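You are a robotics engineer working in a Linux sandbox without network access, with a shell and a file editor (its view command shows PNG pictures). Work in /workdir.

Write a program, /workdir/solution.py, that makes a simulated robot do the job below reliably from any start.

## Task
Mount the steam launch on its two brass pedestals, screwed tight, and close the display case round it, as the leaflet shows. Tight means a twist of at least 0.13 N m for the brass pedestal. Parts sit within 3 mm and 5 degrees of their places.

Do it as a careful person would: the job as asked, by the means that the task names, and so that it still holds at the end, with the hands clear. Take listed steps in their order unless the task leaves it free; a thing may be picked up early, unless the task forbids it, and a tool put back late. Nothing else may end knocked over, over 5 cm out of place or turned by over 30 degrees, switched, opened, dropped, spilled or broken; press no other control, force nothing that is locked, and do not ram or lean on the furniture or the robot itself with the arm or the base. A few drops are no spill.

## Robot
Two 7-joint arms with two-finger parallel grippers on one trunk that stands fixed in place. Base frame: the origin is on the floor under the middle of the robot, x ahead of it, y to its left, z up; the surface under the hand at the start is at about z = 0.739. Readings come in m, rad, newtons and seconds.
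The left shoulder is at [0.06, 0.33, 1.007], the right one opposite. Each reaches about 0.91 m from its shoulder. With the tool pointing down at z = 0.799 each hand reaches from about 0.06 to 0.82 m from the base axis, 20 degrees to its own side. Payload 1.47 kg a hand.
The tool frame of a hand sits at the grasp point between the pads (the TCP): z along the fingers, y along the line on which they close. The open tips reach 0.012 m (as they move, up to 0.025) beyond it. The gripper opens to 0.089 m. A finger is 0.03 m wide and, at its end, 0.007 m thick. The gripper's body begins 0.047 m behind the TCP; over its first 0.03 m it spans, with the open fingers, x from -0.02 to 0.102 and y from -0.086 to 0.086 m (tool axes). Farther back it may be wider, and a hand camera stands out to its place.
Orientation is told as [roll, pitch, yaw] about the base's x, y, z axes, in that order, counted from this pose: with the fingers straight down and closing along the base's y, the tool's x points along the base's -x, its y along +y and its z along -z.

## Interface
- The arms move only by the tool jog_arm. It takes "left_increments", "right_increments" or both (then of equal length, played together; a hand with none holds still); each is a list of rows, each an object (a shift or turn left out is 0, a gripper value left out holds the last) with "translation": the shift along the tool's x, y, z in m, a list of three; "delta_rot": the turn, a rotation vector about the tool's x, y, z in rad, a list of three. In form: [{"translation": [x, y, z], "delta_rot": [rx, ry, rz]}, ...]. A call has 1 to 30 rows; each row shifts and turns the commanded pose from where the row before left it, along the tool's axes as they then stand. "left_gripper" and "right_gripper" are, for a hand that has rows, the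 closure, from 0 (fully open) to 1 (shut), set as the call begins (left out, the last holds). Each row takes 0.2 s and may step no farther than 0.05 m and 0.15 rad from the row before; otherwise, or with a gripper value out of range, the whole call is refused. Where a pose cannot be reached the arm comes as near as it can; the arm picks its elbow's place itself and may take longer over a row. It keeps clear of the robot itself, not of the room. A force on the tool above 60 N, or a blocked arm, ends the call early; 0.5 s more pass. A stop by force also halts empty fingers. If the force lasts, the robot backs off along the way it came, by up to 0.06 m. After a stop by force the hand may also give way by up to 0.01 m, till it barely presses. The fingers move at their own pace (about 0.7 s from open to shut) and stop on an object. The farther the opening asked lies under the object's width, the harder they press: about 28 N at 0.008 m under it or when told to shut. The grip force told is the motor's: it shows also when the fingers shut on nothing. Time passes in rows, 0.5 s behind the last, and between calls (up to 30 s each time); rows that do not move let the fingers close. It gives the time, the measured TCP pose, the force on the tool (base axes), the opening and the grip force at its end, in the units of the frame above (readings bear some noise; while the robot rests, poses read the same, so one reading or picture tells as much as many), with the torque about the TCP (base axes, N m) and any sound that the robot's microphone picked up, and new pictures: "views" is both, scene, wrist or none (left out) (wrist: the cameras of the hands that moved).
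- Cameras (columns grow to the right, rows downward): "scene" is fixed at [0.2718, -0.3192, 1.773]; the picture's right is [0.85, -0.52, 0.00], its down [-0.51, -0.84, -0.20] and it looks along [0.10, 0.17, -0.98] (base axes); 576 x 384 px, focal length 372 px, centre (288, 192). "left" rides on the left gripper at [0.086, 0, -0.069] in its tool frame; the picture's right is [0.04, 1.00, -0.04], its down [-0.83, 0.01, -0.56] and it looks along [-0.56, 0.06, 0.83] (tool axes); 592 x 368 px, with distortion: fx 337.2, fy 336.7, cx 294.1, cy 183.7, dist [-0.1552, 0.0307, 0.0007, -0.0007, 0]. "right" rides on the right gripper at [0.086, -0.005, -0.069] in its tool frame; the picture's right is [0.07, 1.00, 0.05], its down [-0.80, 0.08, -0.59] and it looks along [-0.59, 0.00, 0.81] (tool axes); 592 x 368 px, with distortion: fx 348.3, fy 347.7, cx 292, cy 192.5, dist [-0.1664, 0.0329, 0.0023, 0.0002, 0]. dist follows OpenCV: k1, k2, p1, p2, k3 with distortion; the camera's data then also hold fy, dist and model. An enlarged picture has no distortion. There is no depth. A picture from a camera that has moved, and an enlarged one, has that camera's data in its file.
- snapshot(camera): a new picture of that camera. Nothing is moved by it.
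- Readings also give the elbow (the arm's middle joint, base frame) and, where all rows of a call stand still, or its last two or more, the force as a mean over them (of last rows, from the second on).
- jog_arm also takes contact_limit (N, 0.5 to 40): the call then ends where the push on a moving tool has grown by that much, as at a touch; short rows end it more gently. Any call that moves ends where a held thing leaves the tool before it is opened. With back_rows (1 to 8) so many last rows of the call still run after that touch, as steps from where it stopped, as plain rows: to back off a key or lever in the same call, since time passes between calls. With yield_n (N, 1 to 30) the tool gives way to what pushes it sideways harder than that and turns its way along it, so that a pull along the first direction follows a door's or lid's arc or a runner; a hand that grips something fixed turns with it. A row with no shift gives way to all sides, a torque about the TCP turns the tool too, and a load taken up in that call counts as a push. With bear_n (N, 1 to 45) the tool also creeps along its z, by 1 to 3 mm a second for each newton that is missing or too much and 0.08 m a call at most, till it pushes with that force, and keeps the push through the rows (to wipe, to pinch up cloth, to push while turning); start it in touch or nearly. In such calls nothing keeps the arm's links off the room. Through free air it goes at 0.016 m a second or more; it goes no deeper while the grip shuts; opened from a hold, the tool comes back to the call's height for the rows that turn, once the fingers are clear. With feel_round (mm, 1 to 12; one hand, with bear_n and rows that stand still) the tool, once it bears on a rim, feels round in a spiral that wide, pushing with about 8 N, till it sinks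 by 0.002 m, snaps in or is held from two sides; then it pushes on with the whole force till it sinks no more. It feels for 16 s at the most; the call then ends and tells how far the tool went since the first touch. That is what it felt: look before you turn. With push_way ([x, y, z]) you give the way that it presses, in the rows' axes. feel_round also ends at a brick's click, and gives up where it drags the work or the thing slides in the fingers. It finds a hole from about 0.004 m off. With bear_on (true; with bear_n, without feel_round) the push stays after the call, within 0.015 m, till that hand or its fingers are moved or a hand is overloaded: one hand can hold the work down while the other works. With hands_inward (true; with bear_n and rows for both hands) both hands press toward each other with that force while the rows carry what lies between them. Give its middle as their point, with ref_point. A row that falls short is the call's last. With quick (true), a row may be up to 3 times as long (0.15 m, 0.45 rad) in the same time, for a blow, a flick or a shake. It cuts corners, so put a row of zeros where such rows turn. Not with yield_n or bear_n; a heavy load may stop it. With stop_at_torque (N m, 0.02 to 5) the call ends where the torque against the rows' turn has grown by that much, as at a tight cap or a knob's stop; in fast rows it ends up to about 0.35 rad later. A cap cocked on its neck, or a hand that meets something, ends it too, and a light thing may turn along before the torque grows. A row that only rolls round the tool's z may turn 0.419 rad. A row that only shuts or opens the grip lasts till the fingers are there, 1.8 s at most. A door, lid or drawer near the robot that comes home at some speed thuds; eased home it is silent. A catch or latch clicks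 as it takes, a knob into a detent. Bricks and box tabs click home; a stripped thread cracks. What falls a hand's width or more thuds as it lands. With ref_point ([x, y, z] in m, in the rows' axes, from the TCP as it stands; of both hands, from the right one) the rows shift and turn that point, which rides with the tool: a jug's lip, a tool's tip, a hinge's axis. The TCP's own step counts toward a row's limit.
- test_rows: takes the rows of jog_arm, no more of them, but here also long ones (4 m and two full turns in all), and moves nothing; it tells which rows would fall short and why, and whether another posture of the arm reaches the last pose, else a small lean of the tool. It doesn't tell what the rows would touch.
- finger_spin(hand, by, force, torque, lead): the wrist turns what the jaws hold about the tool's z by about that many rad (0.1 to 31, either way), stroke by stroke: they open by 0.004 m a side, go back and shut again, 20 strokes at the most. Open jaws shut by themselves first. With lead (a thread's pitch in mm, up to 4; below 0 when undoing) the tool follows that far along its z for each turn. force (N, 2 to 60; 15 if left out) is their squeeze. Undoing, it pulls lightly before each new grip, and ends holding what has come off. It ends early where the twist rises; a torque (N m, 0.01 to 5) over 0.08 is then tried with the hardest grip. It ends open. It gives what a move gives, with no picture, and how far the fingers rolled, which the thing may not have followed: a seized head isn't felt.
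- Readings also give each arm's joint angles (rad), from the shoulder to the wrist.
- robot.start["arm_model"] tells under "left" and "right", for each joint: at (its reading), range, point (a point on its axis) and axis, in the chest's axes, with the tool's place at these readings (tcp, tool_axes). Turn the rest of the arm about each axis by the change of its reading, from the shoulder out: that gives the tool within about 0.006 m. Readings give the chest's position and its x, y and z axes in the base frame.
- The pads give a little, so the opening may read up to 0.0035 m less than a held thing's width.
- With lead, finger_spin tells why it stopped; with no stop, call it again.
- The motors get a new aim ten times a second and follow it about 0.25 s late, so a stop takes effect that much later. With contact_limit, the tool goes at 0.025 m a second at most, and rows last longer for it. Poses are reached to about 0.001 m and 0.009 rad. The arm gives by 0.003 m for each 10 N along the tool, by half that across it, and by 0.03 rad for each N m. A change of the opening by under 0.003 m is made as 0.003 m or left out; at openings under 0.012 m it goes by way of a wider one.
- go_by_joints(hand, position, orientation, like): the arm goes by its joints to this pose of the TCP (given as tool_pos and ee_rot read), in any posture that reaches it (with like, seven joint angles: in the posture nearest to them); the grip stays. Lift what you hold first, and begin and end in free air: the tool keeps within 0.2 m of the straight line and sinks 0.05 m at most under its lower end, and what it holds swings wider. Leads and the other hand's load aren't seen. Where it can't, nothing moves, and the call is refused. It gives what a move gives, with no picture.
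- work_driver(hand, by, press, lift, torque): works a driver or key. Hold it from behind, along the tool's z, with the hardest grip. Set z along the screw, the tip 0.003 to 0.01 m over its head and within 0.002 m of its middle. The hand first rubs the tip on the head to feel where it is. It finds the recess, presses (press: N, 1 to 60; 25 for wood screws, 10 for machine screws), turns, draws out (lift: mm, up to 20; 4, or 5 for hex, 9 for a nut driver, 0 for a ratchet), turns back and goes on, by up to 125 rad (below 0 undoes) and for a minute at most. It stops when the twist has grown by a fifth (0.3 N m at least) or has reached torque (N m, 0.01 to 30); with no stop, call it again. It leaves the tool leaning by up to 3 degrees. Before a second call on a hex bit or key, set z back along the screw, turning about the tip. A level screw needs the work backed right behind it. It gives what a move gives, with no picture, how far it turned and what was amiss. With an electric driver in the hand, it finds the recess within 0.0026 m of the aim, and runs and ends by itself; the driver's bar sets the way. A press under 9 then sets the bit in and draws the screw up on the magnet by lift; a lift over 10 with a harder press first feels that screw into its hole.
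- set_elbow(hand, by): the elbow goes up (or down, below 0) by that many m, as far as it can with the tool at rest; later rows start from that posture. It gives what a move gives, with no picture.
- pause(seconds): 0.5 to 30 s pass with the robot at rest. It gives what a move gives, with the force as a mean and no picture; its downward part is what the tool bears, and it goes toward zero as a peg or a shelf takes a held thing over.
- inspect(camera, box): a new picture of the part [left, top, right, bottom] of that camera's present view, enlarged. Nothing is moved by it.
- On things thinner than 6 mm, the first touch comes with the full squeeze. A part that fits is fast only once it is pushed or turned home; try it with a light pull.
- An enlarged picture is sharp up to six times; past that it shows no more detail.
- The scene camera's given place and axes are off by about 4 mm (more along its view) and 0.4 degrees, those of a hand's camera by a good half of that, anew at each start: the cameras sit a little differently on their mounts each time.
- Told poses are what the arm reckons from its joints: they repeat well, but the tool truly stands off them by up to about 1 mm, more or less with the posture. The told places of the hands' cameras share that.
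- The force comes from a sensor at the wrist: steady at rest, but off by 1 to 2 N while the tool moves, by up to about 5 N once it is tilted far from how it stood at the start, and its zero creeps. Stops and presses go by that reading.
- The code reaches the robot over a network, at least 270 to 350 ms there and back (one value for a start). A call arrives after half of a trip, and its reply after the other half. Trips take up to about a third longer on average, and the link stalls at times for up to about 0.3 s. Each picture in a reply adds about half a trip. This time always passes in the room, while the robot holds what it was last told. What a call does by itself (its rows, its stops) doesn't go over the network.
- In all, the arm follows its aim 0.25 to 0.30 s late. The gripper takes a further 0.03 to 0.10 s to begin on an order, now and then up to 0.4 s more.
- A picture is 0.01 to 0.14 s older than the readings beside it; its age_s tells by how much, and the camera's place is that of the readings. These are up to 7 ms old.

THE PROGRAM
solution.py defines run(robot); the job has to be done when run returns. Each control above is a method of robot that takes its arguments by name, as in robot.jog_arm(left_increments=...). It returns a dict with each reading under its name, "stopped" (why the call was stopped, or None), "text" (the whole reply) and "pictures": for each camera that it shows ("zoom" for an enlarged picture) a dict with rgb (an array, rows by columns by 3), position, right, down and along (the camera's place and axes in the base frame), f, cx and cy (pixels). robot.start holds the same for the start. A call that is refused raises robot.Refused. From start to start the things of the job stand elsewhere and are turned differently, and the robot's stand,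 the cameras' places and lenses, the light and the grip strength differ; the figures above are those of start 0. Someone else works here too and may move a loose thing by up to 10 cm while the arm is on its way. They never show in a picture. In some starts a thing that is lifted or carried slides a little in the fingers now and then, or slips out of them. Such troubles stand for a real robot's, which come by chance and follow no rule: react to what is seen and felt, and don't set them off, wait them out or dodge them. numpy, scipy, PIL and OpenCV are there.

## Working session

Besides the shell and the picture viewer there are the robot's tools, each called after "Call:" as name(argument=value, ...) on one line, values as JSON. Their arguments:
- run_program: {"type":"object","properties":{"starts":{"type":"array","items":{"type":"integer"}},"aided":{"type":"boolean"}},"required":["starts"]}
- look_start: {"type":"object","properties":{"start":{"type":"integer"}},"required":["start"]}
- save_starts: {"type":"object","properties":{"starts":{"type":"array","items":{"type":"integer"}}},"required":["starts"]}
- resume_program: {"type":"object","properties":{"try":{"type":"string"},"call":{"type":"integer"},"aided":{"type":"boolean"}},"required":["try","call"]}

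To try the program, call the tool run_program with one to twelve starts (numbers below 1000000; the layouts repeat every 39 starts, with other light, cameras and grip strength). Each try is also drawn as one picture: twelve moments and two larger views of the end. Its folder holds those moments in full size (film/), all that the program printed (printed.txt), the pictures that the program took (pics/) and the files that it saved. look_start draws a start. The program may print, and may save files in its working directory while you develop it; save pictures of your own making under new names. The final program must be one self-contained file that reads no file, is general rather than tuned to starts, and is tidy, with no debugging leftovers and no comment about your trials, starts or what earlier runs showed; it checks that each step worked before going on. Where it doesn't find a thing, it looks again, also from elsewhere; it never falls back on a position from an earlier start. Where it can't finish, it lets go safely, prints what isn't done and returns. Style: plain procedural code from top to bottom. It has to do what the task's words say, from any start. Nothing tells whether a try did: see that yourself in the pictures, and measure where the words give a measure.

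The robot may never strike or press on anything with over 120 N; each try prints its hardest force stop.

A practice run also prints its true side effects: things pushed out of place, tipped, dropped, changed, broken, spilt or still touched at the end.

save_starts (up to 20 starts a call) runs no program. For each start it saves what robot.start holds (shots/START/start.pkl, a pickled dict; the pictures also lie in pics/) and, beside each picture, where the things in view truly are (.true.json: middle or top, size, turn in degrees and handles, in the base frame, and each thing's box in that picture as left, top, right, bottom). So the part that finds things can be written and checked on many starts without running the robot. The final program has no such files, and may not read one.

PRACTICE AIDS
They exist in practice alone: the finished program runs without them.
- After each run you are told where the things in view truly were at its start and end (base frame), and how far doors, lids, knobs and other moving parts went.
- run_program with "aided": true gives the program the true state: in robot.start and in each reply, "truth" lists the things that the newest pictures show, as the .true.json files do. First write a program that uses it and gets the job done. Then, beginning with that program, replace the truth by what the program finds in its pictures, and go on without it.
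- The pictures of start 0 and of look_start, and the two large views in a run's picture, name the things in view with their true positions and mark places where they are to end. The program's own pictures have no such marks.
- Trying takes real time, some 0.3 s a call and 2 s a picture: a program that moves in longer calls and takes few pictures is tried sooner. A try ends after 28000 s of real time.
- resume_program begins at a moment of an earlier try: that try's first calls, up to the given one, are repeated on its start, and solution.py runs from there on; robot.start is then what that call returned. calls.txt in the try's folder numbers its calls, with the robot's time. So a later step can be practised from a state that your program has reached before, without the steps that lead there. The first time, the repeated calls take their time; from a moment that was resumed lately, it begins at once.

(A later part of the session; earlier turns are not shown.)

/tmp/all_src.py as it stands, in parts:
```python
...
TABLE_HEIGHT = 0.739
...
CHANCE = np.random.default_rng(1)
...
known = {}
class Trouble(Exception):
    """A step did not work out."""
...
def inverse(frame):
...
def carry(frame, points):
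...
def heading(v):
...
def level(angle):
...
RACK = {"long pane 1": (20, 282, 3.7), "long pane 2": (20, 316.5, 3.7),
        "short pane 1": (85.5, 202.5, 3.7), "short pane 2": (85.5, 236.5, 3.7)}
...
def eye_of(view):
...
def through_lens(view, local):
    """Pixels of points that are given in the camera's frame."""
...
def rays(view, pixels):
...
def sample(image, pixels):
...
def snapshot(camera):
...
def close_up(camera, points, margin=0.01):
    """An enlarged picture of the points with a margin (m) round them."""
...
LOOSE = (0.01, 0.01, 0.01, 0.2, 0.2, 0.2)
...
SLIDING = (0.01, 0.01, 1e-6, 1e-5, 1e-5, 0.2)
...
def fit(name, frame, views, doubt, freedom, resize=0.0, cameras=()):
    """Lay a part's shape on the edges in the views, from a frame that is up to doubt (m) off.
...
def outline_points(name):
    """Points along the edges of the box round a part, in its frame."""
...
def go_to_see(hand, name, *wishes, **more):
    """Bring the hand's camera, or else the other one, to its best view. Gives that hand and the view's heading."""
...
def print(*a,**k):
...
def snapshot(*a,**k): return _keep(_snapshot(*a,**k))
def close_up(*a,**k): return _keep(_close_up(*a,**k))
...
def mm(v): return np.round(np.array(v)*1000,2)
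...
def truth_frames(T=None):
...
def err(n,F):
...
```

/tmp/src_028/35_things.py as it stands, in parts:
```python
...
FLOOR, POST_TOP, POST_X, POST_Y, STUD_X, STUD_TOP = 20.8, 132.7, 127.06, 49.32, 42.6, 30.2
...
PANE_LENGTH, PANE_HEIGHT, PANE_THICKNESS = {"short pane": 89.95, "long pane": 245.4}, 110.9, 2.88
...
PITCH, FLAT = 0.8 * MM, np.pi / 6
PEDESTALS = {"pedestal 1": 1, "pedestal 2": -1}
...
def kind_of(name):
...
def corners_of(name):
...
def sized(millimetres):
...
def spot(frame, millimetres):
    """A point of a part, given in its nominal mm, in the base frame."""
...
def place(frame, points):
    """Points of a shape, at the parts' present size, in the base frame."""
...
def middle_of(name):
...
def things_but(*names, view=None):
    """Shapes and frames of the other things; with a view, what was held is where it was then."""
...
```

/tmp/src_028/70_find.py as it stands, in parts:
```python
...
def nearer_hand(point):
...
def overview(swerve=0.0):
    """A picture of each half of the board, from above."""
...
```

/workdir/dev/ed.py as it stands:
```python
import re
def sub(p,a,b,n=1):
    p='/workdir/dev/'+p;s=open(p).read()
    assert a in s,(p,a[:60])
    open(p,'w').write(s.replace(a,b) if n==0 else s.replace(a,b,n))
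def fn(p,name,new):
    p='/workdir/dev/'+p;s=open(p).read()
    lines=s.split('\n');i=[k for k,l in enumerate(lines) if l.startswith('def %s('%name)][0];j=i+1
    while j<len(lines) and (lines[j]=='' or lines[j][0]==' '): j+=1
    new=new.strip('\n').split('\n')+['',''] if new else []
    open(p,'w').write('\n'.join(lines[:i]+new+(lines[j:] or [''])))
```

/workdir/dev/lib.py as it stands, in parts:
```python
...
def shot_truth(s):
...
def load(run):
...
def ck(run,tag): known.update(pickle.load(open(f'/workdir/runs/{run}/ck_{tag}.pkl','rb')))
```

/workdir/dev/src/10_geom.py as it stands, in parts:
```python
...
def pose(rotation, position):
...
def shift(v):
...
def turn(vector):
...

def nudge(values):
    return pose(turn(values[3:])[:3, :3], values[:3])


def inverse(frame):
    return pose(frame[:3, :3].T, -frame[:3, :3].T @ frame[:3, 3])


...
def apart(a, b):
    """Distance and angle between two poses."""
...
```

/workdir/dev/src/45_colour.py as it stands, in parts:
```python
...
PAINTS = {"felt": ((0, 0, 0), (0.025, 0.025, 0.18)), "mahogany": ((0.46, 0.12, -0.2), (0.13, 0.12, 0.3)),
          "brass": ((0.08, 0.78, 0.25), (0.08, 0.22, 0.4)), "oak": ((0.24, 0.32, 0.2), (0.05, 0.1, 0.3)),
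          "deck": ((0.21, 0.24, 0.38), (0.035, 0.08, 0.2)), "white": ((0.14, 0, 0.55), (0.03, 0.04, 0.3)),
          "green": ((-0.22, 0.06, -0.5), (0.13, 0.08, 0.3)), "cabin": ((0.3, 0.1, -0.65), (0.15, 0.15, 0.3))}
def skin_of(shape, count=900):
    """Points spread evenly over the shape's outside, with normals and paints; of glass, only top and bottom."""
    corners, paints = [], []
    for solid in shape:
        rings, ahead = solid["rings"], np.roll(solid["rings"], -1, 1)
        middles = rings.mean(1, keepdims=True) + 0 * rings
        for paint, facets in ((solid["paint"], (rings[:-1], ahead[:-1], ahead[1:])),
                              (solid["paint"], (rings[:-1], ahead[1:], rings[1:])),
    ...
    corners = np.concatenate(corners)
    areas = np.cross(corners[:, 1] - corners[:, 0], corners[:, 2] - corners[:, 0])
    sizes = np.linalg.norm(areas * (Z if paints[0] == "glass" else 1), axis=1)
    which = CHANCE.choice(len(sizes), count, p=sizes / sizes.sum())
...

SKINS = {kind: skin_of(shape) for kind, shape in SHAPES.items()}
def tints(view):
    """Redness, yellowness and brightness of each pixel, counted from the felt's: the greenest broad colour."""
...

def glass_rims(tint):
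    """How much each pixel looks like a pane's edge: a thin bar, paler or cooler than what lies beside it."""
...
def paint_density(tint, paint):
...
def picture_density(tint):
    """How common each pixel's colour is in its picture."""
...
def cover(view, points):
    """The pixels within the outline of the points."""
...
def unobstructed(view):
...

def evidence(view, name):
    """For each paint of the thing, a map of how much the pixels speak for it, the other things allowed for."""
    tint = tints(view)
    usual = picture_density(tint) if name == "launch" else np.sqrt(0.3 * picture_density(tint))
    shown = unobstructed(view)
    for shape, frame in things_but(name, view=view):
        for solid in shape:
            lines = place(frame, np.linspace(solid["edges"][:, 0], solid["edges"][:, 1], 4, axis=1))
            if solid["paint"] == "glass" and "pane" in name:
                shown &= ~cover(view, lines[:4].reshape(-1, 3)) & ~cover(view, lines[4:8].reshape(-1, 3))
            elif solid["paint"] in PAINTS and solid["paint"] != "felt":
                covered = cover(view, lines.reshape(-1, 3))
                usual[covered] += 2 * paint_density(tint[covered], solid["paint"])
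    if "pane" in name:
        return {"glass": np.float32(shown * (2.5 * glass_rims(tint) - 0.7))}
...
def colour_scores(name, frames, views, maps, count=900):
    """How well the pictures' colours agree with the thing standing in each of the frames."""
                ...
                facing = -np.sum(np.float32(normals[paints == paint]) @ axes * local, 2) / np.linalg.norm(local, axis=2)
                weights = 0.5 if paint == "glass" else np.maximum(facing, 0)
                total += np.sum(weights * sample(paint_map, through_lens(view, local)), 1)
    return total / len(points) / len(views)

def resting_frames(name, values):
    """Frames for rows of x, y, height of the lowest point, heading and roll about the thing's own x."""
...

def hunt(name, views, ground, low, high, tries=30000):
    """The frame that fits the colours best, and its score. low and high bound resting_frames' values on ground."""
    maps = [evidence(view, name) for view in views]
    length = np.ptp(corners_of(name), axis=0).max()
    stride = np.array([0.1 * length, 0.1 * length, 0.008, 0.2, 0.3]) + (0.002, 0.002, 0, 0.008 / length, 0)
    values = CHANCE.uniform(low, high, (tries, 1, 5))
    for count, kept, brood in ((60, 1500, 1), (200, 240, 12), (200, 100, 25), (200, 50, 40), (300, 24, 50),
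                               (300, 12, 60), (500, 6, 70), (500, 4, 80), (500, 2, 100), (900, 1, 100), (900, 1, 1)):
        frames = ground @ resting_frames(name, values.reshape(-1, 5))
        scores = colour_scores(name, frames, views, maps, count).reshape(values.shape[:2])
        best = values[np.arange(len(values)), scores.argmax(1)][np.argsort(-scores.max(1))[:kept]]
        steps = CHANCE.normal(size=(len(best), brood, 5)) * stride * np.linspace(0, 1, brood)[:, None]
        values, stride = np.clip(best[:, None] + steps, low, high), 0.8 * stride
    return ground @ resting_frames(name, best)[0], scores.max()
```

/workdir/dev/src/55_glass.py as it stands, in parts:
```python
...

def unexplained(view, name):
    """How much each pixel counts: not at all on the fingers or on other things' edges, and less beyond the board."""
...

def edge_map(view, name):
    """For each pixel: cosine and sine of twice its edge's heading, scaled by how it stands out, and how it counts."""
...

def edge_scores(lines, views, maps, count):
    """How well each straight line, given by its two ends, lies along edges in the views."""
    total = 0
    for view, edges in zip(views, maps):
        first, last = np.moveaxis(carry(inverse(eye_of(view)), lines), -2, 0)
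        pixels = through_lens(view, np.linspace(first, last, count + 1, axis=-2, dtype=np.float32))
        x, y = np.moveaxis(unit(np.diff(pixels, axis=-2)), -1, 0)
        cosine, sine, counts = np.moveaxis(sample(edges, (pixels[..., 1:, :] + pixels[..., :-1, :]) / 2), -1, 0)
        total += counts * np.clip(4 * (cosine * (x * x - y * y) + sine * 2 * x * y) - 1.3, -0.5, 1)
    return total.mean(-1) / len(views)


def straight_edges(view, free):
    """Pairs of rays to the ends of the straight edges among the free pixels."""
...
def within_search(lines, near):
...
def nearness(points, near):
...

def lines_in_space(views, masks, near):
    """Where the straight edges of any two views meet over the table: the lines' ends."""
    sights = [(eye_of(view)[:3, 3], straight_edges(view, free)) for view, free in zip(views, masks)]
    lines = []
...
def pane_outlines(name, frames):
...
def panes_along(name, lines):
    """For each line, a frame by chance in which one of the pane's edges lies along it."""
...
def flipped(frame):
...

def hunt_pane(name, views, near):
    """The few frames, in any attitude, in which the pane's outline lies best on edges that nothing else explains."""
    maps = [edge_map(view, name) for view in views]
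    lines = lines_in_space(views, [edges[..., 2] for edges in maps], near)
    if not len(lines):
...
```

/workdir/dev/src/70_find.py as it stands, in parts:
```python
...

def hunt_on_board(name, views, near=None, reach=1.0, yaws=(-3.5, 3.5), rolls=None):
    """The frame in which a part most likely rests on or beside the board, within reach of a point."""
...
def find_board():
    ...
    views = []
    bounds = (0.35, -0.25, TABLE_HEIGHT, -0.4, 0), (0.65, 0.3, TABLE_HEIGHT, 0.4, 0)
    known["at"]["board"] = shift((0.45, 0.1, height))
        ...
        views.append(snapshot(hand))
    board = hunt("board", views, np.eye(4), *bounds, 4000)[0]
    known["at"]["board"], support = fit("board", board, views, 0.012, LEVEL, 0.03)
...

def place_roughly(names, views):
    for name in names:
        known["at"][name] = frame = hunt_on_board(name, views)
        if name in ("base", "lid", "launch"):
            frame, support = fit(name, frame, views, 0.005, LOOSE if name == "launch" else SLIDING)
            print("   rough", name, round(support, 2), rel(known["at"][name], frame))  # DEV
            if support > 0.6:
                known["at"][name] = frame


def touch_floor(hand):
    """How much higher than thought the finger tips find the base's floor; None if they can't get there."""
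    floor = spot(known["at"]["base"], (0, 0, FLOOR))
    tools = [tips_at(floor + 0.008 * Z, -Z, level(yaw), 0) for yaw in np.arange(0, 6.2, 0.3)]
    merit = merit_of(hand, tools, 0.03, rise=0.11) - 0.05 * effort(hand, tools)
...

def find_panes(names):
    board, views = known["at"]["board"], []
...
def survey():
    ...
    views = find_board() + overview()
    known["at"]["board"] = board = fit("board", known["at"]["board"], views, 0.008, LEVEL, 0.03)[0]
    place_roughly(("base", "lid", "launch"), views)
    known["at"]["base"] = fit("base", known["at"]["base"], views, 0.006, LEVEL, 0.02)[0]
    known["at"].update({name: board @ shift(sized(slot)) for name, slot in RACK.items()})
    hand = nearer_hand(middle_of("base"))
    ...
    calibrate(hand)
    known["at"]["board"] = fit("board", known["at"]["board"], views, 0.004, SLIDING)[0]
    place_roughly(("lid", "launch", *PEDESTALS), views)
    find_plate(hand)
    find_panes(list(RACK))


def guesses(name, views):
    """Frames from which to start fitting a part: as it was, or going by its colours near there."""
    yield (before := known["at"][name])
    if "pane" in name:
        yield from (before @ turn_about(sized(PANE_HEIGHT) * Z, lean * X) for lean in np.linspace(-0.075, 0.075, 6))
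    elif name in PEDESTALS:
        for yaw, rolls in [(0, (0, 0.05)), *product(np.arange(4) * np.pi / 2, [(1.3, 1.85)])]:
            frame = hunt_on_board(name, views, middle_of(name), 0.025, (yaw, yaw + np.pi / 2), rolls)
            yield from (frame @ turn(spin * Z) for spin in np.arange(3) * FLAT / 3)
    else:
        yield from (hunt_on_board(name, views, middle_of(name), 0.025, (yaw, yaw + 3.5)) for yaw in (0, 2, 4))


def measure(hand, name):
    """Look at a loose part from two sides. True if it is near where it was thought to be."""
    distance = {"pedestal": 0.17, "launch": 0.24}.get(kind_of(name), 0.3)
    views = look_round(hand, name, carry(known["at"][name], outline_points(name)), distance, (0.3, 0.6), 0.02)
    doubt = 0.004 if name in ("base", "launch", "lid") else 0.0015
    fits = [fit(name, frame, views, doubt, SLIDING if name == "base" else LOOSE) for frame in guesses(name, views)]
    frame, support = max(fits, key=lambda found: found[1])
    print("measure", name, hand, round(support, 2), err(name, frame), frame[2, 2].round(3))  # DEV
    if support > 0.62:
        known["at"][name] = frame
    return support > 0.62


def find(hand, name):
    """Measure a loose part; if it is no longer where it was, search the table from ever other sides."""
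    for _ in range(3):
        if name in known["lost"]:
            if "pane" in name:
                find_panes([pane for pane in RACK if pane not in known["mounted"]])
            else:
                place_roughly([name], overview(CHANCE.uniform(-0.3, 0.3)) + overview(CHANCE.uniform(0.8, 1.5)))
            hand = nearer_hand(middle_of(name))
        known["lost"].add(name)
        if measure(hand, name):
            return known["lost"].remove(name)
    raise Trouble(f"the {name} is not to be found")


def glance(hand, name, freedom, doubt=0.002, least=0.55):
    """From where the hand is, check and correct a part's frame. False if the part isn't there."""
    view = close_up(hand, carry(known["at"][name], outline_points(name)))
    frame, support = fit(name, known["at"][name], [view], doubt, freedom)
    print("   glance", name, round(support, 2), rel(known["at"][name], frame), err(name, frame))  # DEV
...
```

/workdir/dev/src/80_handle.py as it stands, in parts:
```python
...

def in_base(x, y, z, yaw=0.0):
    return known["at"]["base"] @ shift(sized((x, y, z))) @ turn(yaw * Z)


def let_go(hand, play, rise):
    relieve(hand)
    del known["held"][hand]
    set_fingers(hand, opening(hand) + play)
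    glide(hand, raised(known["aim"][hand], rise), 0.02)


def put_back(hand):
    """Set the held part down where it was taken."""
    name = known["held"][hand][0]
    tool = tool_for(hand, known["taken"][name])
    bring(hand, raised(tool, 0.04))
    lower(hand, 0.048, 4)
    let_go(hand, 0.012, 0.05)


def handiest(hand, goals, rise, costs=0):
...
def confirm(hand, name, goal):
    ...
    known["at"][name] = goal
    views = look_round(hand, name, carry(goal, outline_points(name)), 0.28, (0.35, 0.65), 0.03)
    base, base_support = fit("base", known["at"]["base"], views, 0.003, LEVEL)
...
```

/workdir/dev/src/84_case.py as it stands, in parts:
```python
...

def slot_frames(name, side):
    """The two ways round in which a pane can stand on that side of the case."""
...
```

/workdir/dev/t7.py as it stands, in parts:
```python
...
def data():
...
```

View /tmp/m.png

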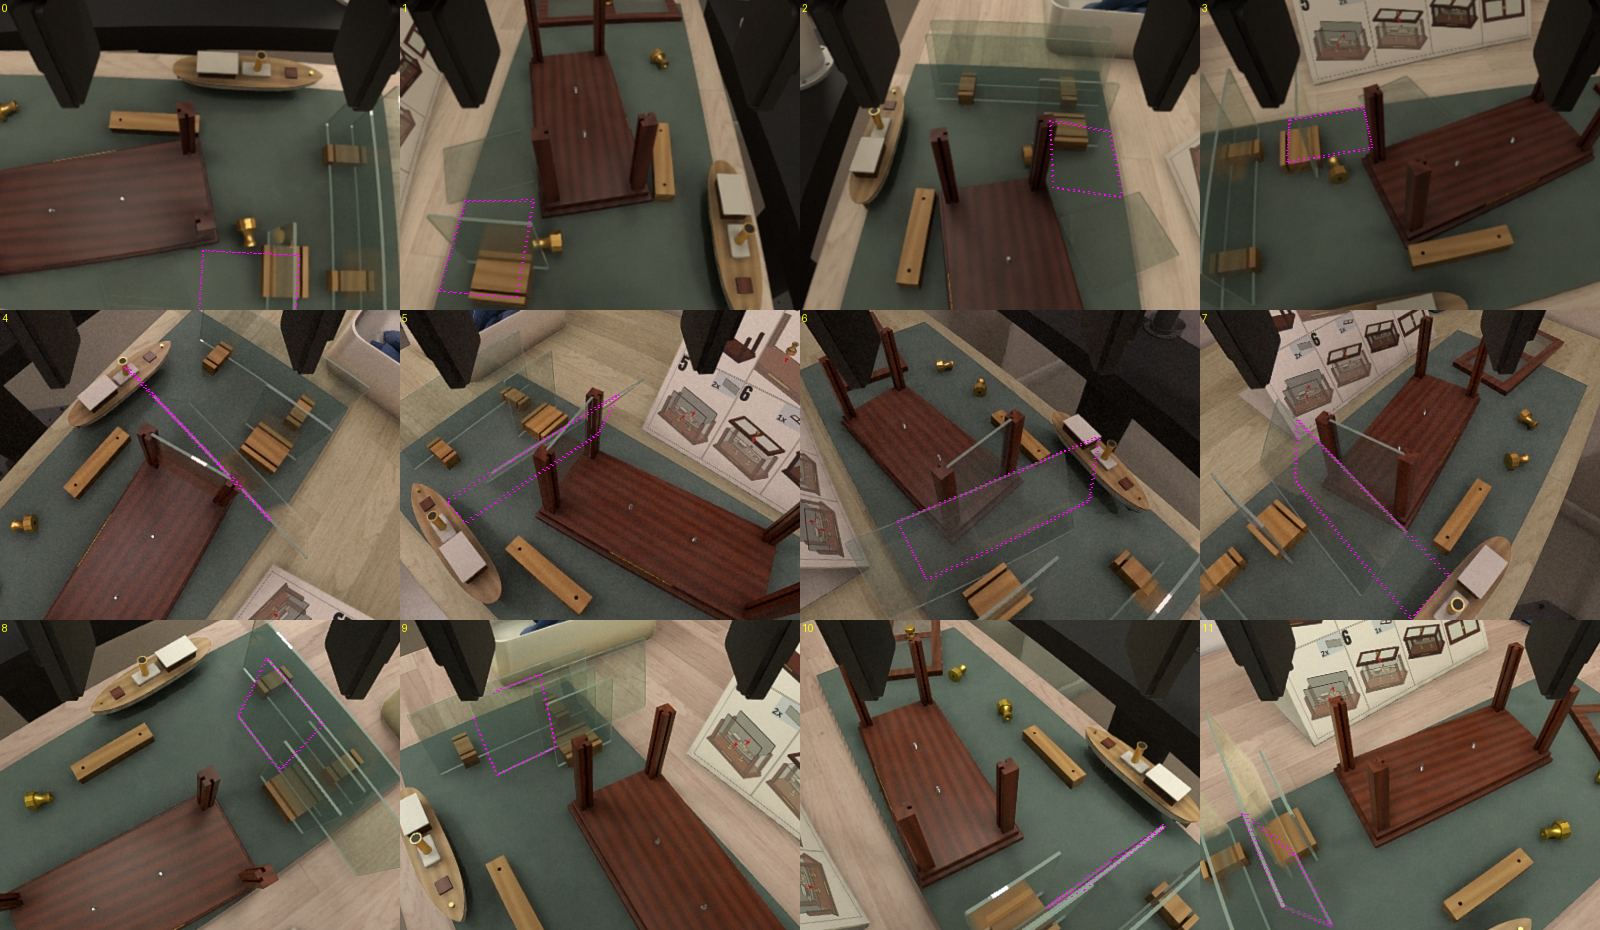

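```bash
cd /workdir/dev; python3 - <<'E'
from ed import *
p='src/55_glass.py'
fn(p,'edge_map','''
def edge_map(view):
    """For each heading and pixel, how much a straight edge stands out there from noise and grain: -0.5 to 1."""
    if "edges" not in view:
        image = np.log(view["rgb"].astype(np.float32) + 20) @ np.float32([(1, 1, 0), (1, -1, 1), (1, 0, -1)])
        y, x = np.mgrid[-12:13, -12:13]
        layers = []
        for angle in np.arange(HEADINGS) * np.pi / HEADINGS:
            along, across = x * np.cos(angle) + y * np.sin(angle), y * np.cos(angle) - x * np.sin(angle)
            energy = cv2.filter2D(image, -1, across * np.exp(-0.5 * ((along / 5) ** 2 + across ** 2))) ** 2
            energy = cv2.GaussianBlur(energy, (0, 0), 1.1)
            around = cv2.GaussianBlur(np.log(energy + 0.3 * np.median(energy[::4, ::4], (0, 1)) + 1e-9), (0, 0), 7)
            layers.append(np.clip(np.log(np.sum(energy / np.exp(around), 2) / 3.2 + 1e-9), -0.5, 1))
        view["edges"] = np.float32(layers)
    return view["edges"]
''')
sub(p,'def unexplained','HEADINGS = 18\n\n\ndef unexplained')
fn(p,'edge_scores','''
def edge_scores(lines, views, maps, count):
    """How well each straight line, given by its two ends, lies along edges in the views."""
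    total = 0
    for view, edges in zip(views, maps):
        first, last = np.moveaxis(carry(inverse(eye_of(view)), lines), -2, 0)
        pixels = through_lens(view, np.linspace(first, last, count + 1, dtype=np.float32))
        layer = np.rint(heading(np.diff(pixels, axis=0).T) * HEADINGS / np.pi).astype(int) % HEADINGS
        column, row = np.rint((pixels[1:] + pixels[:-1]).T / 2).astype(int)
        total += edges.ravel()[np.ravel_multi_index((layer, row, column), edges.shape, "clip")].T
    return total.mean(0) / len(views)
''')
fn(p,'straight_edges','''
def straight_edges(view, edges):
    """Pairs of rays to the ends of the longest straight edges."""
    ends, lengths = [np.zeros((2, 2))], [0]
    for layer, angle in zip(edges, np.arange(HEADINGS) * np.pi / HEADINGS):
        for outline in cv2.findContours(np.uint8(layer > 0.3), cv2.RETR_LIST, cv2.CHAIN_APPROX_NONE)[0]:
            if len(outline) > 36:
                direction, middle = cv2.fitLine(outline, cv2.DIST_HUBER, 0, 0.01, 0.01).reshape(2, 2)
                along = (outline[:, 0] - middle) @ direction
                if abs(direction @ level(angle)[:2]) > np.cos(0.7 * np.pi / HEADINGS):
                    ends.append(middle + np.outer((along.min() + 3, along.max() - 3), direction))
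                    lengths.append(np.ptp(along) * sample(layer, np.linspace(*ends[-1], 9)).mean())
    return rays(view, np.array(ends)[np.argsort(lengths)[-150:]]).reshape(-1, 2, 3)
''')
sub(p,'def lines_in_space(views, masks, near)','def lines_in_space(views, maps, near)')
sub(p,'straight_edges(view, free)) for view, free in zip(views, masks)]','straight_edges(view, edges)) for view, edges in zip(views, maps)]')
sub(p,'edge_map(view, name) for view','edge_map(view) * unexplained(view, name) for view')
sub(p,'[edges[..., 2] for edges in maps], near','maps, near')
E
python3 t9.py; ./lg 029_start20 0 70 | grep pane;  ./r <<'E'
for s in (0,3,6,9,13,16,17,20):
    V,L=load('029_start%d'%s);ck('029_start%d'%s,'survey');known['reading']['truth']=shot_truth(s);print(s,[err(n,known['at'][n]) for n in RACK])
E
```

```text
0 short pane 2 4.6 [0.25 0.24 0.23 0.23 0.22] [0.88, 0.46, 0.47, 0.49, 0.5] err [-114.7   17.4   10.6] from [ 29. -33.] tilt 8.0
0 long pane 1 4.9 [0.67 0.61 0.57 0.54 0.51] [0.81, 0.68, 0.64, 0.74, 0.72] err [0.5 0.3 0.6] from [ 1. -2.] tilt 90.0
3 short pane 2 4.7 [0.38 0.35 0.34 0.32 0.32] [0.74, 0.75, 0.79, 0.41, 0.59] err [-0.4 -0.1  0.2] from [28. 94.] tilt 90.0
3 long pane 1 4.7 [0.65 0.4  0.31 0.3  0.29] [0.91, 0.91, 0.48, 0.29, 0.46] err [-0.5 -0.3  2.7] from [ 95. -45.] tilt 14.0
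6 short pane 1 4.5 [0.28 0.27 0.27 0.26 0.26] [0.58, 0.53, 0.49, 0.53, 0.56] err [ 72.4 -22.8 -16.3] from [ 74. -22.] tilt 88.0
6 long pane 1 4.3 [0.55 0.46 0.36 0.31 0.31] [0.88, 0.71, 0.7, 0.72, 0.89] err [-0.2  1.1 -0.3] from [41. 70.] tilt 57.0
9 short pane 2 4.5 [0.3  0.28 0.27 0.27 0.27] [0.54, 0.48, 0.76, 0.5, 0.52] err [194.   47.9  -4. ] from [ 33. -14.] tilt 11.0
9 long pane 2 5.0 [0.56 0.4  0.39 0.37 0.34] [0.89, 0.9, 0.89, 0.38, 0.41] err [-0.8  0.8 -0.7] from [ 27. 103.] tilt 67.0
13 short pane 2 4.4 [0.85 0.83 0.71 0.68 0.6 ] [0.97, 0.96, 0.96, 0.97, 0.96] err [1.2 0.5 3.1] from [  3. -66.] tilt 7.0
13 long pane 1 4.5 [0.51 0.34 0.33 0.31 0.28] [0.89, 0.89, 0.58, 0.63, 0.64] err [ 0.6 -0.3  2.8] from [-13.  63.] tilt 40.0
16 short pane 2 4.8 [0.95 0.75 0.71 0.64 0.63] [0.97, 0.96, 0.96, 0.68, 0.96] err [-1.  -0.   0.8] from [  0. -44.] tilt 7.0
16 long pane 1 4.7 [0.58 0.37 0.36 0.35 0.33] [0.89, 0.89, 0.61, 0.61, 0.62] err [0.2 0.6 0.5] from [-80.  14.] tilt 31.0
17 short pane 1 4.4 [0.54 0.44 0.43 0.39 0.38] [0.87, 0.66, 0.87, 0.43, 0.59] err [ 0.9  0.7 -0.1] from [14. 83.] tilt 88.0
17 long pane 2 4.4 [0.65 0.62 0.43 0.41 0.41] [0.91, 0.91, 0.81, 0.8, 0.84] err [-0.3  0.3 -0.1] from [ 3. 63.] tilt 90.0
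20 short pane 2 4.5 [0.44 0.35 0.34 0.34 0.33] [0.79, 0.71, 0.61, 0.68, 0.77] err [-74.8  -9.9  17.5] from [-37. 128.] tilt 80.0
20 long pane 1 4.8 [0.77 0.54 0.52 0.51 0.46] [0.96, 0.47, 0.94, 0.47, 0.75] err [-0.1  0.6  1.8] from [-23.  40.] tilt 43.0
59 hunt long pane 1 0.51 [17. 328. 3.] 1.0
59 long pane 1 0.7
59 hunt long pane 2 0.38 [19. 280. 5.] 1.0
59 long pane 2 0.96
59 hunt short pane 1 0.55 [84. 208. 3.] 1.0
59 short pane 1 0.93
59 hunt short pane 2 0.29 [15. 315. 2.] 1.0
59 short pane 2 0.64
59 plan short pane 2 [('left', -0.68, 0.16)]
59 plan short pane 2 [('left', -0.51, 0.0)]
59 plan short pane 1 [('left', -0.18, 0.16), ('right', -1.55, 0.56)]
59 plan short pane 1 [('left', 0.0, 0.0), ('right', -0.63, 0.6)]
59 plan short pane 2 [('left', -0.68, 0.16)]
63 measure short pane 2 left 0.71 err [-75.9 76.3 2.5] 1.0
63 plan short pane 2 [('left', -0.76, 0.16)]
65 glance short pane 2 0.85 [-0. 0.51 0. ] mm [-0. 0. -0.] mrad err [-76. 76.8 2.4]
68 grip short pane 2 left 2.7 2.87 [-0.08 -0.35 0.38] mm [-4.8 1.2 -0.6] mrad
70 FAULT short pane 2 [0.4914 0.2561 1.0094]
0 ['err [ 0.  -0.8  0.7]', 'err [ 0.4 -1.1  1.3]', 'err [-0.1  0.   0.8]', 'err [ 0.4 -0.   0.8]']
3 ['err [-1.2 -1.1  0.7]', 'err [-1.  -0.5  0.9]', 'err [0.4 2.3 0.4]', 'err [-0.  -0.4  0.1]']
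6 ['err [-0.5  0.4  0.3]', 'err [-0.2  0.2  0.1]', 'err [-0.1  0.2 -0.4]', 'err [ 0.1  1.  -1.1]']
9 ['err [-0.1  0.7  1.6]', 'err [-0.1 -0.   1.9]', 'err [ 0.6 -0.5  1.3]', 'err [1.7 0.1 1.1]']
13 ['err [-0.2  0.2  1.4]', 'err [-0.3 -0.4  1.7]', 'err [0.8 1.3 1.3]', 'err [1.2 1.  0.9]']
16 ['err [-2.6  5.9  1. ]', 'err [-1.   0.2 -0.2]', 'err [ 0.2 -0.1 -0.3]', 'err [ 0.5 -0.2 -1. ]']
17 ['err [ 0.1 -1.6 -0.7]', 'err [-0.6  0.3 -0.2]', 'err [ 0.7  0.9 -0.6]', 'err [ 0.4  0.6 -0.7]']
20 ['err [-2.2  5.6  1.7]', 'err [-1.1  0.6  0.3]', 'err [-0.   0.5  0.4]', 'err [-76.7  77.1   0.8]']
```

```bash
cd /workdir/dev; ./r <<'E'
known['size']=1
for s in SHOTS[:40]:
    T=shot_truth(s);G=truth_frames(T)
    if 'board' not in G: continue
    sz=[t['size'][0] for t in T if t['name']=='long pane']
    if not sz: continue
    o=[(t['name'][0],*(mm(carry(inverse(G['board']),t['centre']))/(sz[0]/.2454)).round().astype(int).tolist(),t['tilt'],int(t['yaw']-np.degrees(heading(G['board'][:3,0])))) for t in T if 'pane' in t['name']]
    if s in(0,1,2) or any(x[4]>3 or x[3]>62 for x in o): print(s,sorted(o,key=lambda x:x[2]))
E
ls -d ../runs/*/data.pkl | cut -d/ -f3 | tr '\n' ' '
```

```text
0 [('s', 87, 202, 59, 0, 0), ('s', 87, 235, 59, 1, 0), ('l', 20, 283, 59, 1, 0), ('l', 20, 317, 59, 1, 0)]
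1 [('s', 85, 202, 59, 1, 0), ('s', 86, 236, 59, 1, 0), ('l', 19, 283, 59, 1, 0), ('l', 19, 316, 59, 1, 0)]
2 [('s', 86, 203, 58, 0, 0), ('s', 86, 235, 58, 1, 0), ('l', 20, 282, 58, 1, 0), ('l', 21, 317, 58, 1, 0)]
15 [('s', 84, 204, 59, 0, 0), ('s', 86, 247, 55, 5, 5), ('l', 18, 283, 59, 1, 0), ('l', 18, 317, 59, 1, 0)]
19 [('s', 87, 202, 59, 0, 0), ('s', 88, 235, 59, 1, 0), ('l', 22, 282, 59, 1, 0), ('l', 25, 323, 55, 4, 0)]
29 [('s', 85, 204, 59, 0, 0), ('s', 69, 249, 55, 4, 15), ('l', 18, 283, 59, 1, 0), ('l', 17, 317, 59, 1, 0)]
31 [('s', 86, 201, 59, 1, 0), ('s', 81, 247, 55, 4, -4), ('l', 19, 281, 59, 1, 0), ('l', 19, 315, 59, 1, 0)]
008_start0 009_start1 009_start26 010_start16 011_start0 011_start16 012_start16 013_start16 014_start16 015_start16 016_start1 016_start12 016_start15 016_start17 016_start19 016_start2 016_start22 016_start23 016_start3 016_start4 016_start7 016_start9 017_start0 019_start0 020_start0 021_start0 022_start0 023_start0 025_start0 026_start1 026_start2 026_start3 026_start4 027_start1 027_start2 027_start3 027_start4 027_start6 027_start7 027_start8 027_start9 028_start1 028_start10 028_start11 028_start12 028_start13 028_start2 028_start4 028_start7 029_start0 029_start13 029_start16 029_start17 029_start20 029_start3 029_start6 029_start9 030_start0 
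```

```bash
cd /workdir/dev; python3 - <<'E'
from ed import *
# ---- glass
p='src/55_glass.py'
fn(p,'hunt_pane','''
def settle_outlines(name, frames, views, maps, near):
    """Shake groups of frames into the few in which the pane's outline lies best on the edges."""
    half, middle = sized(PANE_LENGTH[kind_of(name)] / 2), shift(sized(PANE_HEIGHT / 2) * Z)
    stride = 0.004 / np.array([1, 1, 1, 0.06, half, half])
    for count, kept, brood in ((5, 300, 40), (5, 150, 60), (6, 80, 60), (8, 50, 60), (10, 30, 60), (12, 20, 60),
                               (16, 12, 60), (20, 4, 1)):
        outlines = pane_outlines(name, frames)
        scores = np.mean(edge_scores(outlines, views, maps, count) + within_search(outlines, near) - 1, -1)
        scores *= nearness((frames @ middle)[..., :3, 3], near)
        best = frames[np.arange(len(frames)), scores.argmax(1)][np.argsort(-scores.max(1))]
        marks = np.c_[(best @ middle)[:, :3, 3], 0.03 * np.abs(best[:, :3, 0])]
        best = best[~np.tril(cdist(marks, marks) < 0.005, -1).any(1)][:kept]
        steps = CHANCE.normal(size=(len(best), brood, 6)) * stride * np.linspace(0, 1, brood)[:, None]
        frames, stride = best[:, None] @ middle @ nudge(steps) @ inverse(middle), 0.8 * stride
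    return [frame if frame[2, 2] > 0 else flipped(frame) for frame in best]


def hunt_pane(name, views, home, near=None):
    """The pane's likeliest frame about its home frame, or in any attitude near a point; and its share of edges seen."""
    maps = [edge_map(view) * unexplained(view, name) for view in views]
    spread = (0.008, 0.006, 0.003, 0.05, 0.01, 10 / PANE_LENGTH[kind_of(name)])
    frames = settle_outlines(name, home @ nudge(CHANCE.normal(size=(60, 100, 6)) * spread), views, maps, home[:3, 3])
    if near is not None and len(lines := lines_in_space(views, maps, near)):
        lengths = np.minimum(np.linalg.norm(lines[:, 1] - lines[:, 0], axis=1), 0.07)
        scores = edge_scores(lines, views, maps, 12) * lengths ** 0.4 * nearness(lines.mean(1), near)
        seeds = panes_along(name, np.repeat(lines[np.argsort(-scores)[:300]], 200, 0))
        frames += settle_outlines(name, seeds.reshape(-1, 40, 4, 4), views, maps, near)
    fits = [fit(name, frame, views, 0.0015, LOOSE) for frame in (home, *frames)]
    known["scores"] = [(round(float(s), 2), round(float(edge_scores(pane_outlines(name, f), views, maps, 20).mean()), 2)) for f, s in fits]  # DEV
    return max(fits, key=lambda found: found[1] + edge_scores(pane_outlines(name, found[0]), views, maps, 20).mean())
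''')
fn('src/10_geom.py','nudge','''
def nudge(values):
    """Poses from rows of a shift and a rotation vector."""
    values = np.array(values, float)
    rotations = Rotation.from_rotvec(values[..., 3:].reshape(-1, 3)).as_matrix()
    return pose(rotations.reshape(values.shape[:-1] + (3, 3)), values[..., :3])
''')
# ---- colours
p='src/45_colour.py'
fn(p,'glass_rims','')
sub(p,'''with normals and paints; of glass, only top and bottom."""''','''with their normals and paints."""''')
sub(p,'''np.linalg.norm(areas * (Z if paints[0] == "glass" else 1), axis=1)''','np.linalg.norm(areas, axis=1)')
fn(p,'evidence','''
def evidence(view, name):
    """For each paint of the thing, a map of how much the pixels speak for it, the other things allowed for."""
    tint, shown = tints(view), unobstructed(view)
    usual = picture_density(tint) if name == "launch" else np.sqrt(0.3 * picture_density(tint))
    for shape, frame in things_but(name, view=view):
        for solid in shape:
            if solid["paint"] in PAINTS and solid["paint"] != "felt":
                lines = place(frame, np.linspace(solid["edges"][:, 0], solid["edges"][:, 1], 4))
                covered = cover(view, lines.reshape(-1, 3))
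                usual[covered] += 2 * paint_density(tint[covered], solid["paint"])
    odds = {paint: paint_density(tint, paint) / usual for paint in sorted(set(SKINS[kind_of(name)][2]) & set(PAINTS))}
    return {paint: np.float32(shown * np.log((9 + 36 * ratio) / (15 + ratio))) for paint, ratio in odds.items()}
''')
sub(p,'''                weights = 0.5 if paint == "glass" else np.maximum(facing, 0)
                total += np.sum(weights * sample''','''                total += np.sum(np.maximum(facing, 0) * sample''')
fn(p,'resting_frames','''
def resting(name, rotations, points):
    """Frames with these rotations, the thing's middle over the points and its lowest corner at their height."""
    corners = corners_of(name)
    frames = pose(rotations, points - rotations @ ((corners.min(0) + corners.max(0)) / 2))
    frames[:, 2, 3] = points[:, 2] - (rotations[:, 2] @ corners[ConvexHull(corners).vertices].T).min(1)
    return frames
''')
fn(p,'hunt','''
def hunt(name, views, ground, low, high, tries=30000):
    """The frame that fits the colours best, between low and high x, y, height, yaw, pitch and roll on the ground."""
    maps = [evidence(view, name) for view in views]
    length = np.ptp(corners_of(name), axis=0).max()
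    stride = np.array([0.1 * length + 0.002, 0.1 * length + 0.002, 0.008, 0.2 + 0.008 / length, 0.12, 0.3])
    values = CHANCE.uniform(low, high, (tries, 1, 6))
    for count, kept, brood in ((60, 1500, 1), (200, 240, 12), (200, 100, 25), (200, 50, 40), (300, 24, 50),
                               (300, 12, 60), (500, 6, 70), (500, 4, 80), (500, 2, 100), (900, 1, 100), (900, 1, 1)):
        rows = values.reshape(-1, 6)
        frames = ground @ resting(name, Rotation.from_euler("ZYX", rows[:, 3:]).as_matrix(), rows[:, :3])
        scores = colour_scores(name, frames, views, maps, count).reshape(values.shape[:2])
        best = values[np.arange(len(values)), scores.argmax(1)][np.argsort(-scores.max(1))[:kept]]
        steps = CHANCE.normal(size=(len(best), brood, 6)) * stride * np.linspace(0, 1, brood)[:, None]
        values, stride = np.clip(best[:, None] + steps, low, high), 0.8 * stride
    known["score"] = scores.max()  # DEV
    return frames[scores.argmax()]
''')
# ---- find
p='src/70_find.py'
fn(p,'hunt_on_board','''
def hunt_on_board(name, views, reach=1.0, yaws=(-3.5, 3.5), rolls=None, heights=None, pitch=0.0):
    """The frame in which a part most likely rests on or beside the board, within reach of where it was."""
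    board = known["at"]["board"]
    x, y, _ = carry(inverse(board), middle_of(name if name in known["at"] else "board"))
    roll = {"launch": 2.2, "pedestal": 1.85}.get(kind_of(name), 0)
    low, high = zip(np.clip((x - reach, x + reach), -0.25, 0.3), np.clip((y - reach, y + reach), -0.55, 0.45),
                    heights or ((-0.014, 0.026) if roll else (-0.002, 0.006)), yaws, (-pitch, pitch),
                    rolls or (-roll, roll))
    frame = hunt(name, views, board, low, high, 5000 if reach < 0.05 else 36000 if roll or pitch else 10000)
    if reach > 0.05: print("   hunt", name, round(known["score"], 2), mm(carry(inverse(board), frame[:3, 3])).round(), frame[2, 2].round(2))  # DEV
    if name == "base":
        frame[2, 3] = board[2, 3]
        frame = frame @ turn(np.pi * Z * (frame[:3, 0] @ known["at"].get(name, frame)[:3, 0] < 0))
    return frame
''')
sub(p,'(0.35, -0.25, TABLE_HEIGHT, -0.4, 0), (0.65, 0.3, TABLE_HEIGHT, 0.4, 0)','(0.35, -0.25, TABLE_HEIGHT, -0.4, 0, 0), (0.65, 0.3, TABLE_HEIGHT, 0.4, 0, 0)')
sub(p,'*bounds, 4000)[0]','*bounds, 4000)')
fn(p,'place_roughly','''
def place_roughly(names, views):
    for name in names:
        frames = [hunt_on_board(name, views)]
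        if name in known["taken"] and name not in PEDESTALS:
            frames += [hunt_on_board(name, views, 0.15, rolls=rolls, heights=heights, pitch=0.6) for rolls, heights in
                       (((-3, 0.2), (-0.014, 0.05)), ((-0.2, 3), (-0.014, 0.05)), ((-0.5, 0.5), (0.05, 0.145)))]
        frame, support = frames[0], 0
        if name not in PEDESTALS:
            freedom = LOOSE if name == "launch" or name in known["taken"] else SLIDING
            frame, support = max((fit(name, one, views, 0.005, freedom) for one in frames), key=lambda found: found[1])
            print("   rough", name, round(support, 2), err(name, frame))  # DEV
        known["at"][name] = frame if support > 0.6 else frames[0]
''')
fn(p,'find_panes','''
def find_panes():
    board, views = known["at"]["board"], []
    for way, slant in ((0.6, 0.4), (1.57, 0.5), (2.6, 0.4)):
        hand, _ = go_to_see("left", "rack", spot(board, (20, 250, 70)), 0.3, slant, ways=[way + heading(board[:3, 0])])
        views.append(snapshot(hand))
    for name in RACK:
        known["at"][name], support = hunt_pane(name, views, rack_slot(name))
        print("  ", name, round(support, 2), err(name, known["at"][name]))  # DEV


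def search_pane(name, near):
    """Look all round a point for a pane: in the case's grooves, where it was taken, or fallen in any way."""
    views = look_round(nearer_hand(near), name, near, 0.38, (0.2, 0.55, 0.55, 0.55))
    base, support = fit("base", known["at"]["base"], views, 0.003, SLIDING)
    if support > 0.6:
        known["at"]["base"] = base
    maps = [edge_map(view) * unexplained(view, name) for view in views]
    for side in (-1, 1):
        frame = slot_frames(name, side)[0]
        print("   slot", side, edge_scores(pane_outlines(name, frame), views, maps, 20).round(2))  # DEV
        if edge_scores(pane_outlines(name, frame), views, maps, 20)[2] > 0.5:
            return frame
    frame = hunt_pane(name, views, known["taken"].get(name, rack_slot(name)), near)[0]
    print("   search", known["scores"], err(name, frame))  # DEV
    return frame
''')
fn(p,'look_round','''
def look_round(hand, name, points, distance, slants, margin=None):
    """Pictures of the points from different sides; enlarged ones, if a margin is given."""
    ways, views = [], []
    for slant in slants:
        hand, way = go_to_see(hand, name, points, distance, slant, unlike=ways)
        ways.append(way)
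        views.append(close_up(hand, points, margin) if margin else snapshot(hand))
    return views
''')
sub(p,'{name: board @ shift(sized(slot)) for name, slot in RACK.items()}','{name: rack_slot(name) for name in RACK}')
sub(p,'known["at"]["board"] = board = fit(','known["at"]["board"] = fit(')
sub(p,'find_panes(list(RACK))','find_panes()')
fn(p,'guesses','''
def guesses(name, views):
    """Frames from which to start fitting a part: as it was, or going by its colours near there."""
    yield known["at"][name]
    if name in PEDESTALS:
        for yaw, rolls in [(0, (0, 0.05)), (0, (3.09, 3.14)), *product(np.arange(4) * np.pi / 2, [(1.3, 1.85)])]:
            frame = hunt_on_board(name, views, 0.025, (yaw, yaw + np.pi / 2), rolls)
            yield from (frame @ turn(spin * Z) for spin in np.arange(3) * FLAT / 3)
    else:
        yield from (hunt_on_board(name, views, 0.025, (yaw, yaw + 3.5)) for yaw in (0, 2, 4))
''')
fn(p,'measure','''
def measure(hand, name):
    """Look at a loose part from two sides. True if it is near where it was thought to be."""
    distance = {"pedestal": 0.17, "launch": 0.24}.get(kind_of(name), 0.3)
    views = look_round(hand, name, carry(known["at"][name], outline_points(name)), distance, (0.3, 0.6), 0.02)
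    if name in RACK:
        frame, support = hunt_pane(name, views, known["at"][name])
    else:
        doubt = 0.0015 if name in PEDESTALS else 0.004
        fits = [fit(name, frame, views, doubt, SLIDING if name == "base" else LOOSE) for frame in guesses(name, views)]
        frame, support = max(fits, key=lambda found: found[1])
    print("measure", name, hand, round(support, 2), err(name, frame), frame[2, 2].round(3))  # DEV
    if seen := support > (0.7 if name in RACK else 0.62):
        known["at"][name] = frame
    return seen
''')
fn(p,'find','''
def find(hand, name):
    """Measure a loose part; if it is no longer where it was, search the table from ever other sides."""
    before, near = known["at"][name], np.r_[middle_of(name)[:2], known["at"]["board"][2, 3] + 0.03]
    for stray in (0, 0.05, 0.1):
        if name in known["lost"]:
            known["at"][name] = before
            if name in RACK:
                known["at"][name] = search_pane(name, near + stray * level(CHANCE.uniform(0, 2 * np.pi)))
            else:
                place_roughly([name], overview(CHANCE.uniform(-0.3, 0.3)) + overview(CHANCE.uniform(0.8, 1.5)))
            hand = nearer_hand(middle_of(name))
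        known["lost"].add(name)
        if (name in RACK and any(in_slot(name, side) for side in (-1, 1))) or measure(hand, name):
            known["lost"].remove(name)
            return
    known["at"][name] = before
    raise Trouble(f"the {name} is not to be found")
''')
# ---- things
p='src/35_things.py'
s=open(p).read()+'''

def in_base(x, y, z, yaw=0.0):
    return known["at"]["base"] @ shift(sized((x, y, z))) @ turn(yaw * Z)


def rack_slot(name):
    return known["at"]["board"] @ shift(sized(RACK[name]))


def slot_frames(name, side):
    """The two ways round in which a pane can stand on that side of the case."""
    if "short" in name:
        return [in_base(side * POST_X, 0, FLOOR, yaw) for yaw in (np.pi / 2, -np.pi / 2)]
    return [in_base(0, side * POST_Y, FLOOR, yaw) for yaw in (0, np.pi)]


def in_slot(name, side):
    return any(np.all(np.less(apart(frame, known["at"][name]), (0.003, 0.03))) for frame in slot_frames(name, side))
'''
open(p,'w').write(s)
fn('src/80_handle.py','in_base','');fn('src/84_case.py','slot_frames','')
E
cat > t9.py <<'E'
exec(open('/workdir/dev/lib.py').read())
import sys
for d in sorted(glob.glob('/workdir/runs/%s*/data.pkl'%sys.argv[1])):
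    run=d.split('/')[-2];s=int(run.split('start')[1]);V,L=load(run)
    if glob.glob(d.replace('data','ck_survey')): ck(run,'survey')
    vs=[v for v in V if v['call']<=known.get('call0',99) and v['dist'] is not None and v['camera']=='left'][-3:]
    known['reading']['truth']=shot_truth(s);known['at'].update({n:rack_slot(n) for n in RACK});o=run
    t=time.time()
    for n in RACK:
        known['at'][n],su=hunt_pane(n,vs,rack_slot(n));o+=' %.2f %s'%(su,err(n,known['at'][n])[4:])
    print(o,round(time.time()-t))
E
python3 t9.py 016 & python3 t9.py 029 > /tmp/o2; wait; cat /tmp/o2
```

```text
016_start1 0.71 [-1.8 -0.6  1.8] 0.69 [-1.1  1.4 -1.9] 0.83 [-0.1  0.7  2.6] 0.72 [-1.2 -1.  -1.6] 3
029_start0 0.90 [-0.  -0.8  0.7] 0.85 [ 0.4 -1.1  1.3] 0.87 [0.2 1.4 0.8] 0.89 [ 0.4 -0.   0.8] 3
029_start13 0.89 [-0.1  0.2  1.4] 0.86 [-0.3 -0.4  1.7] 0.93 [0.7 1.3 1.3] 0.91 [1.2 1.  0.9] 3
029_start16 0.90 [-1.   0.2 -0.2] 0.86 [-0.6 -0.3  0.2] 0.90 [ 0.1 -0.1 -0.3] 0.89 [ 0.5 -0.2 -1. ] 3
029_start17 0.93 [-0.2 -0.3 -0.2] 0.88 [-0.6  0.3 -0.2] 0.92 [ 0.7  0.9 -0.6] 0.91 [ 0.4  0.6 -0.7] 3
029_start20 0.96 [-1.1  0.6  0.3] 0.91 [-0.9  0.4  0.9] 0.95 [-0.1  0.4  0.4] 0.92 [0.3 0.4 0.2] 3
029_start3 0.92 [-1.2 -1.1  0.7] 0.84 [-1.  -0.5  0.8] 0.90 [-0.1  0.3  0.2] 0.86 [-0.  -0.4  0.1] 3
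029_start6 0.95 [-0.5  0.4  0.3] 0.87 [-0.2  0.2  0.1] 0.90 [ 0.4  2.3 -0.2] 0.91 [ 0.1  1.  -1. ] 3
029_start9 0.94 [-0.1  0.7  1.6] 0.88 [-0.  -0.   1.9] 0.91 [ 0.5 -0.4  1.3] 0.88 [1.7 0.1 1.1] 3Traceback (most recent call last):
  File "/workdir/dev/t9.py", line 10, in <module>
    known['at'][n],su=hunt_pane(n,vs,rack_slot(n));o+=' %.2f %s'%(su,err(n,known['at'][n])[4:])
                      ~~~~~~~~~^^^^^^^^^^^^^^^^^^^
  File "/tmp/all_src.py", line 975, in hunt_pane
    frames = settle_outlines(name, home @ nudge(CHANCE.normal(size=(60, 100, 6)) * spread), views, maps, home[:3, 3])
  File "/tmp/all_src.py", line 961, in settle_outlines
    scores = np.mean(edge_scores(outlines, views, maps, count) + within_search(outlines, near) - 1, -1)
                     ~~~~~~~~~~~^^^^^^^^^^^^^^^^^^^^^^^^^^^^^^
  File "/tmp/all_src.py", line 890, in edge_scores
    return total.mean(0) / len(views)
           ^^^^^^^^^^
AttributeError: 'int' object has no attribute 'mean'
```

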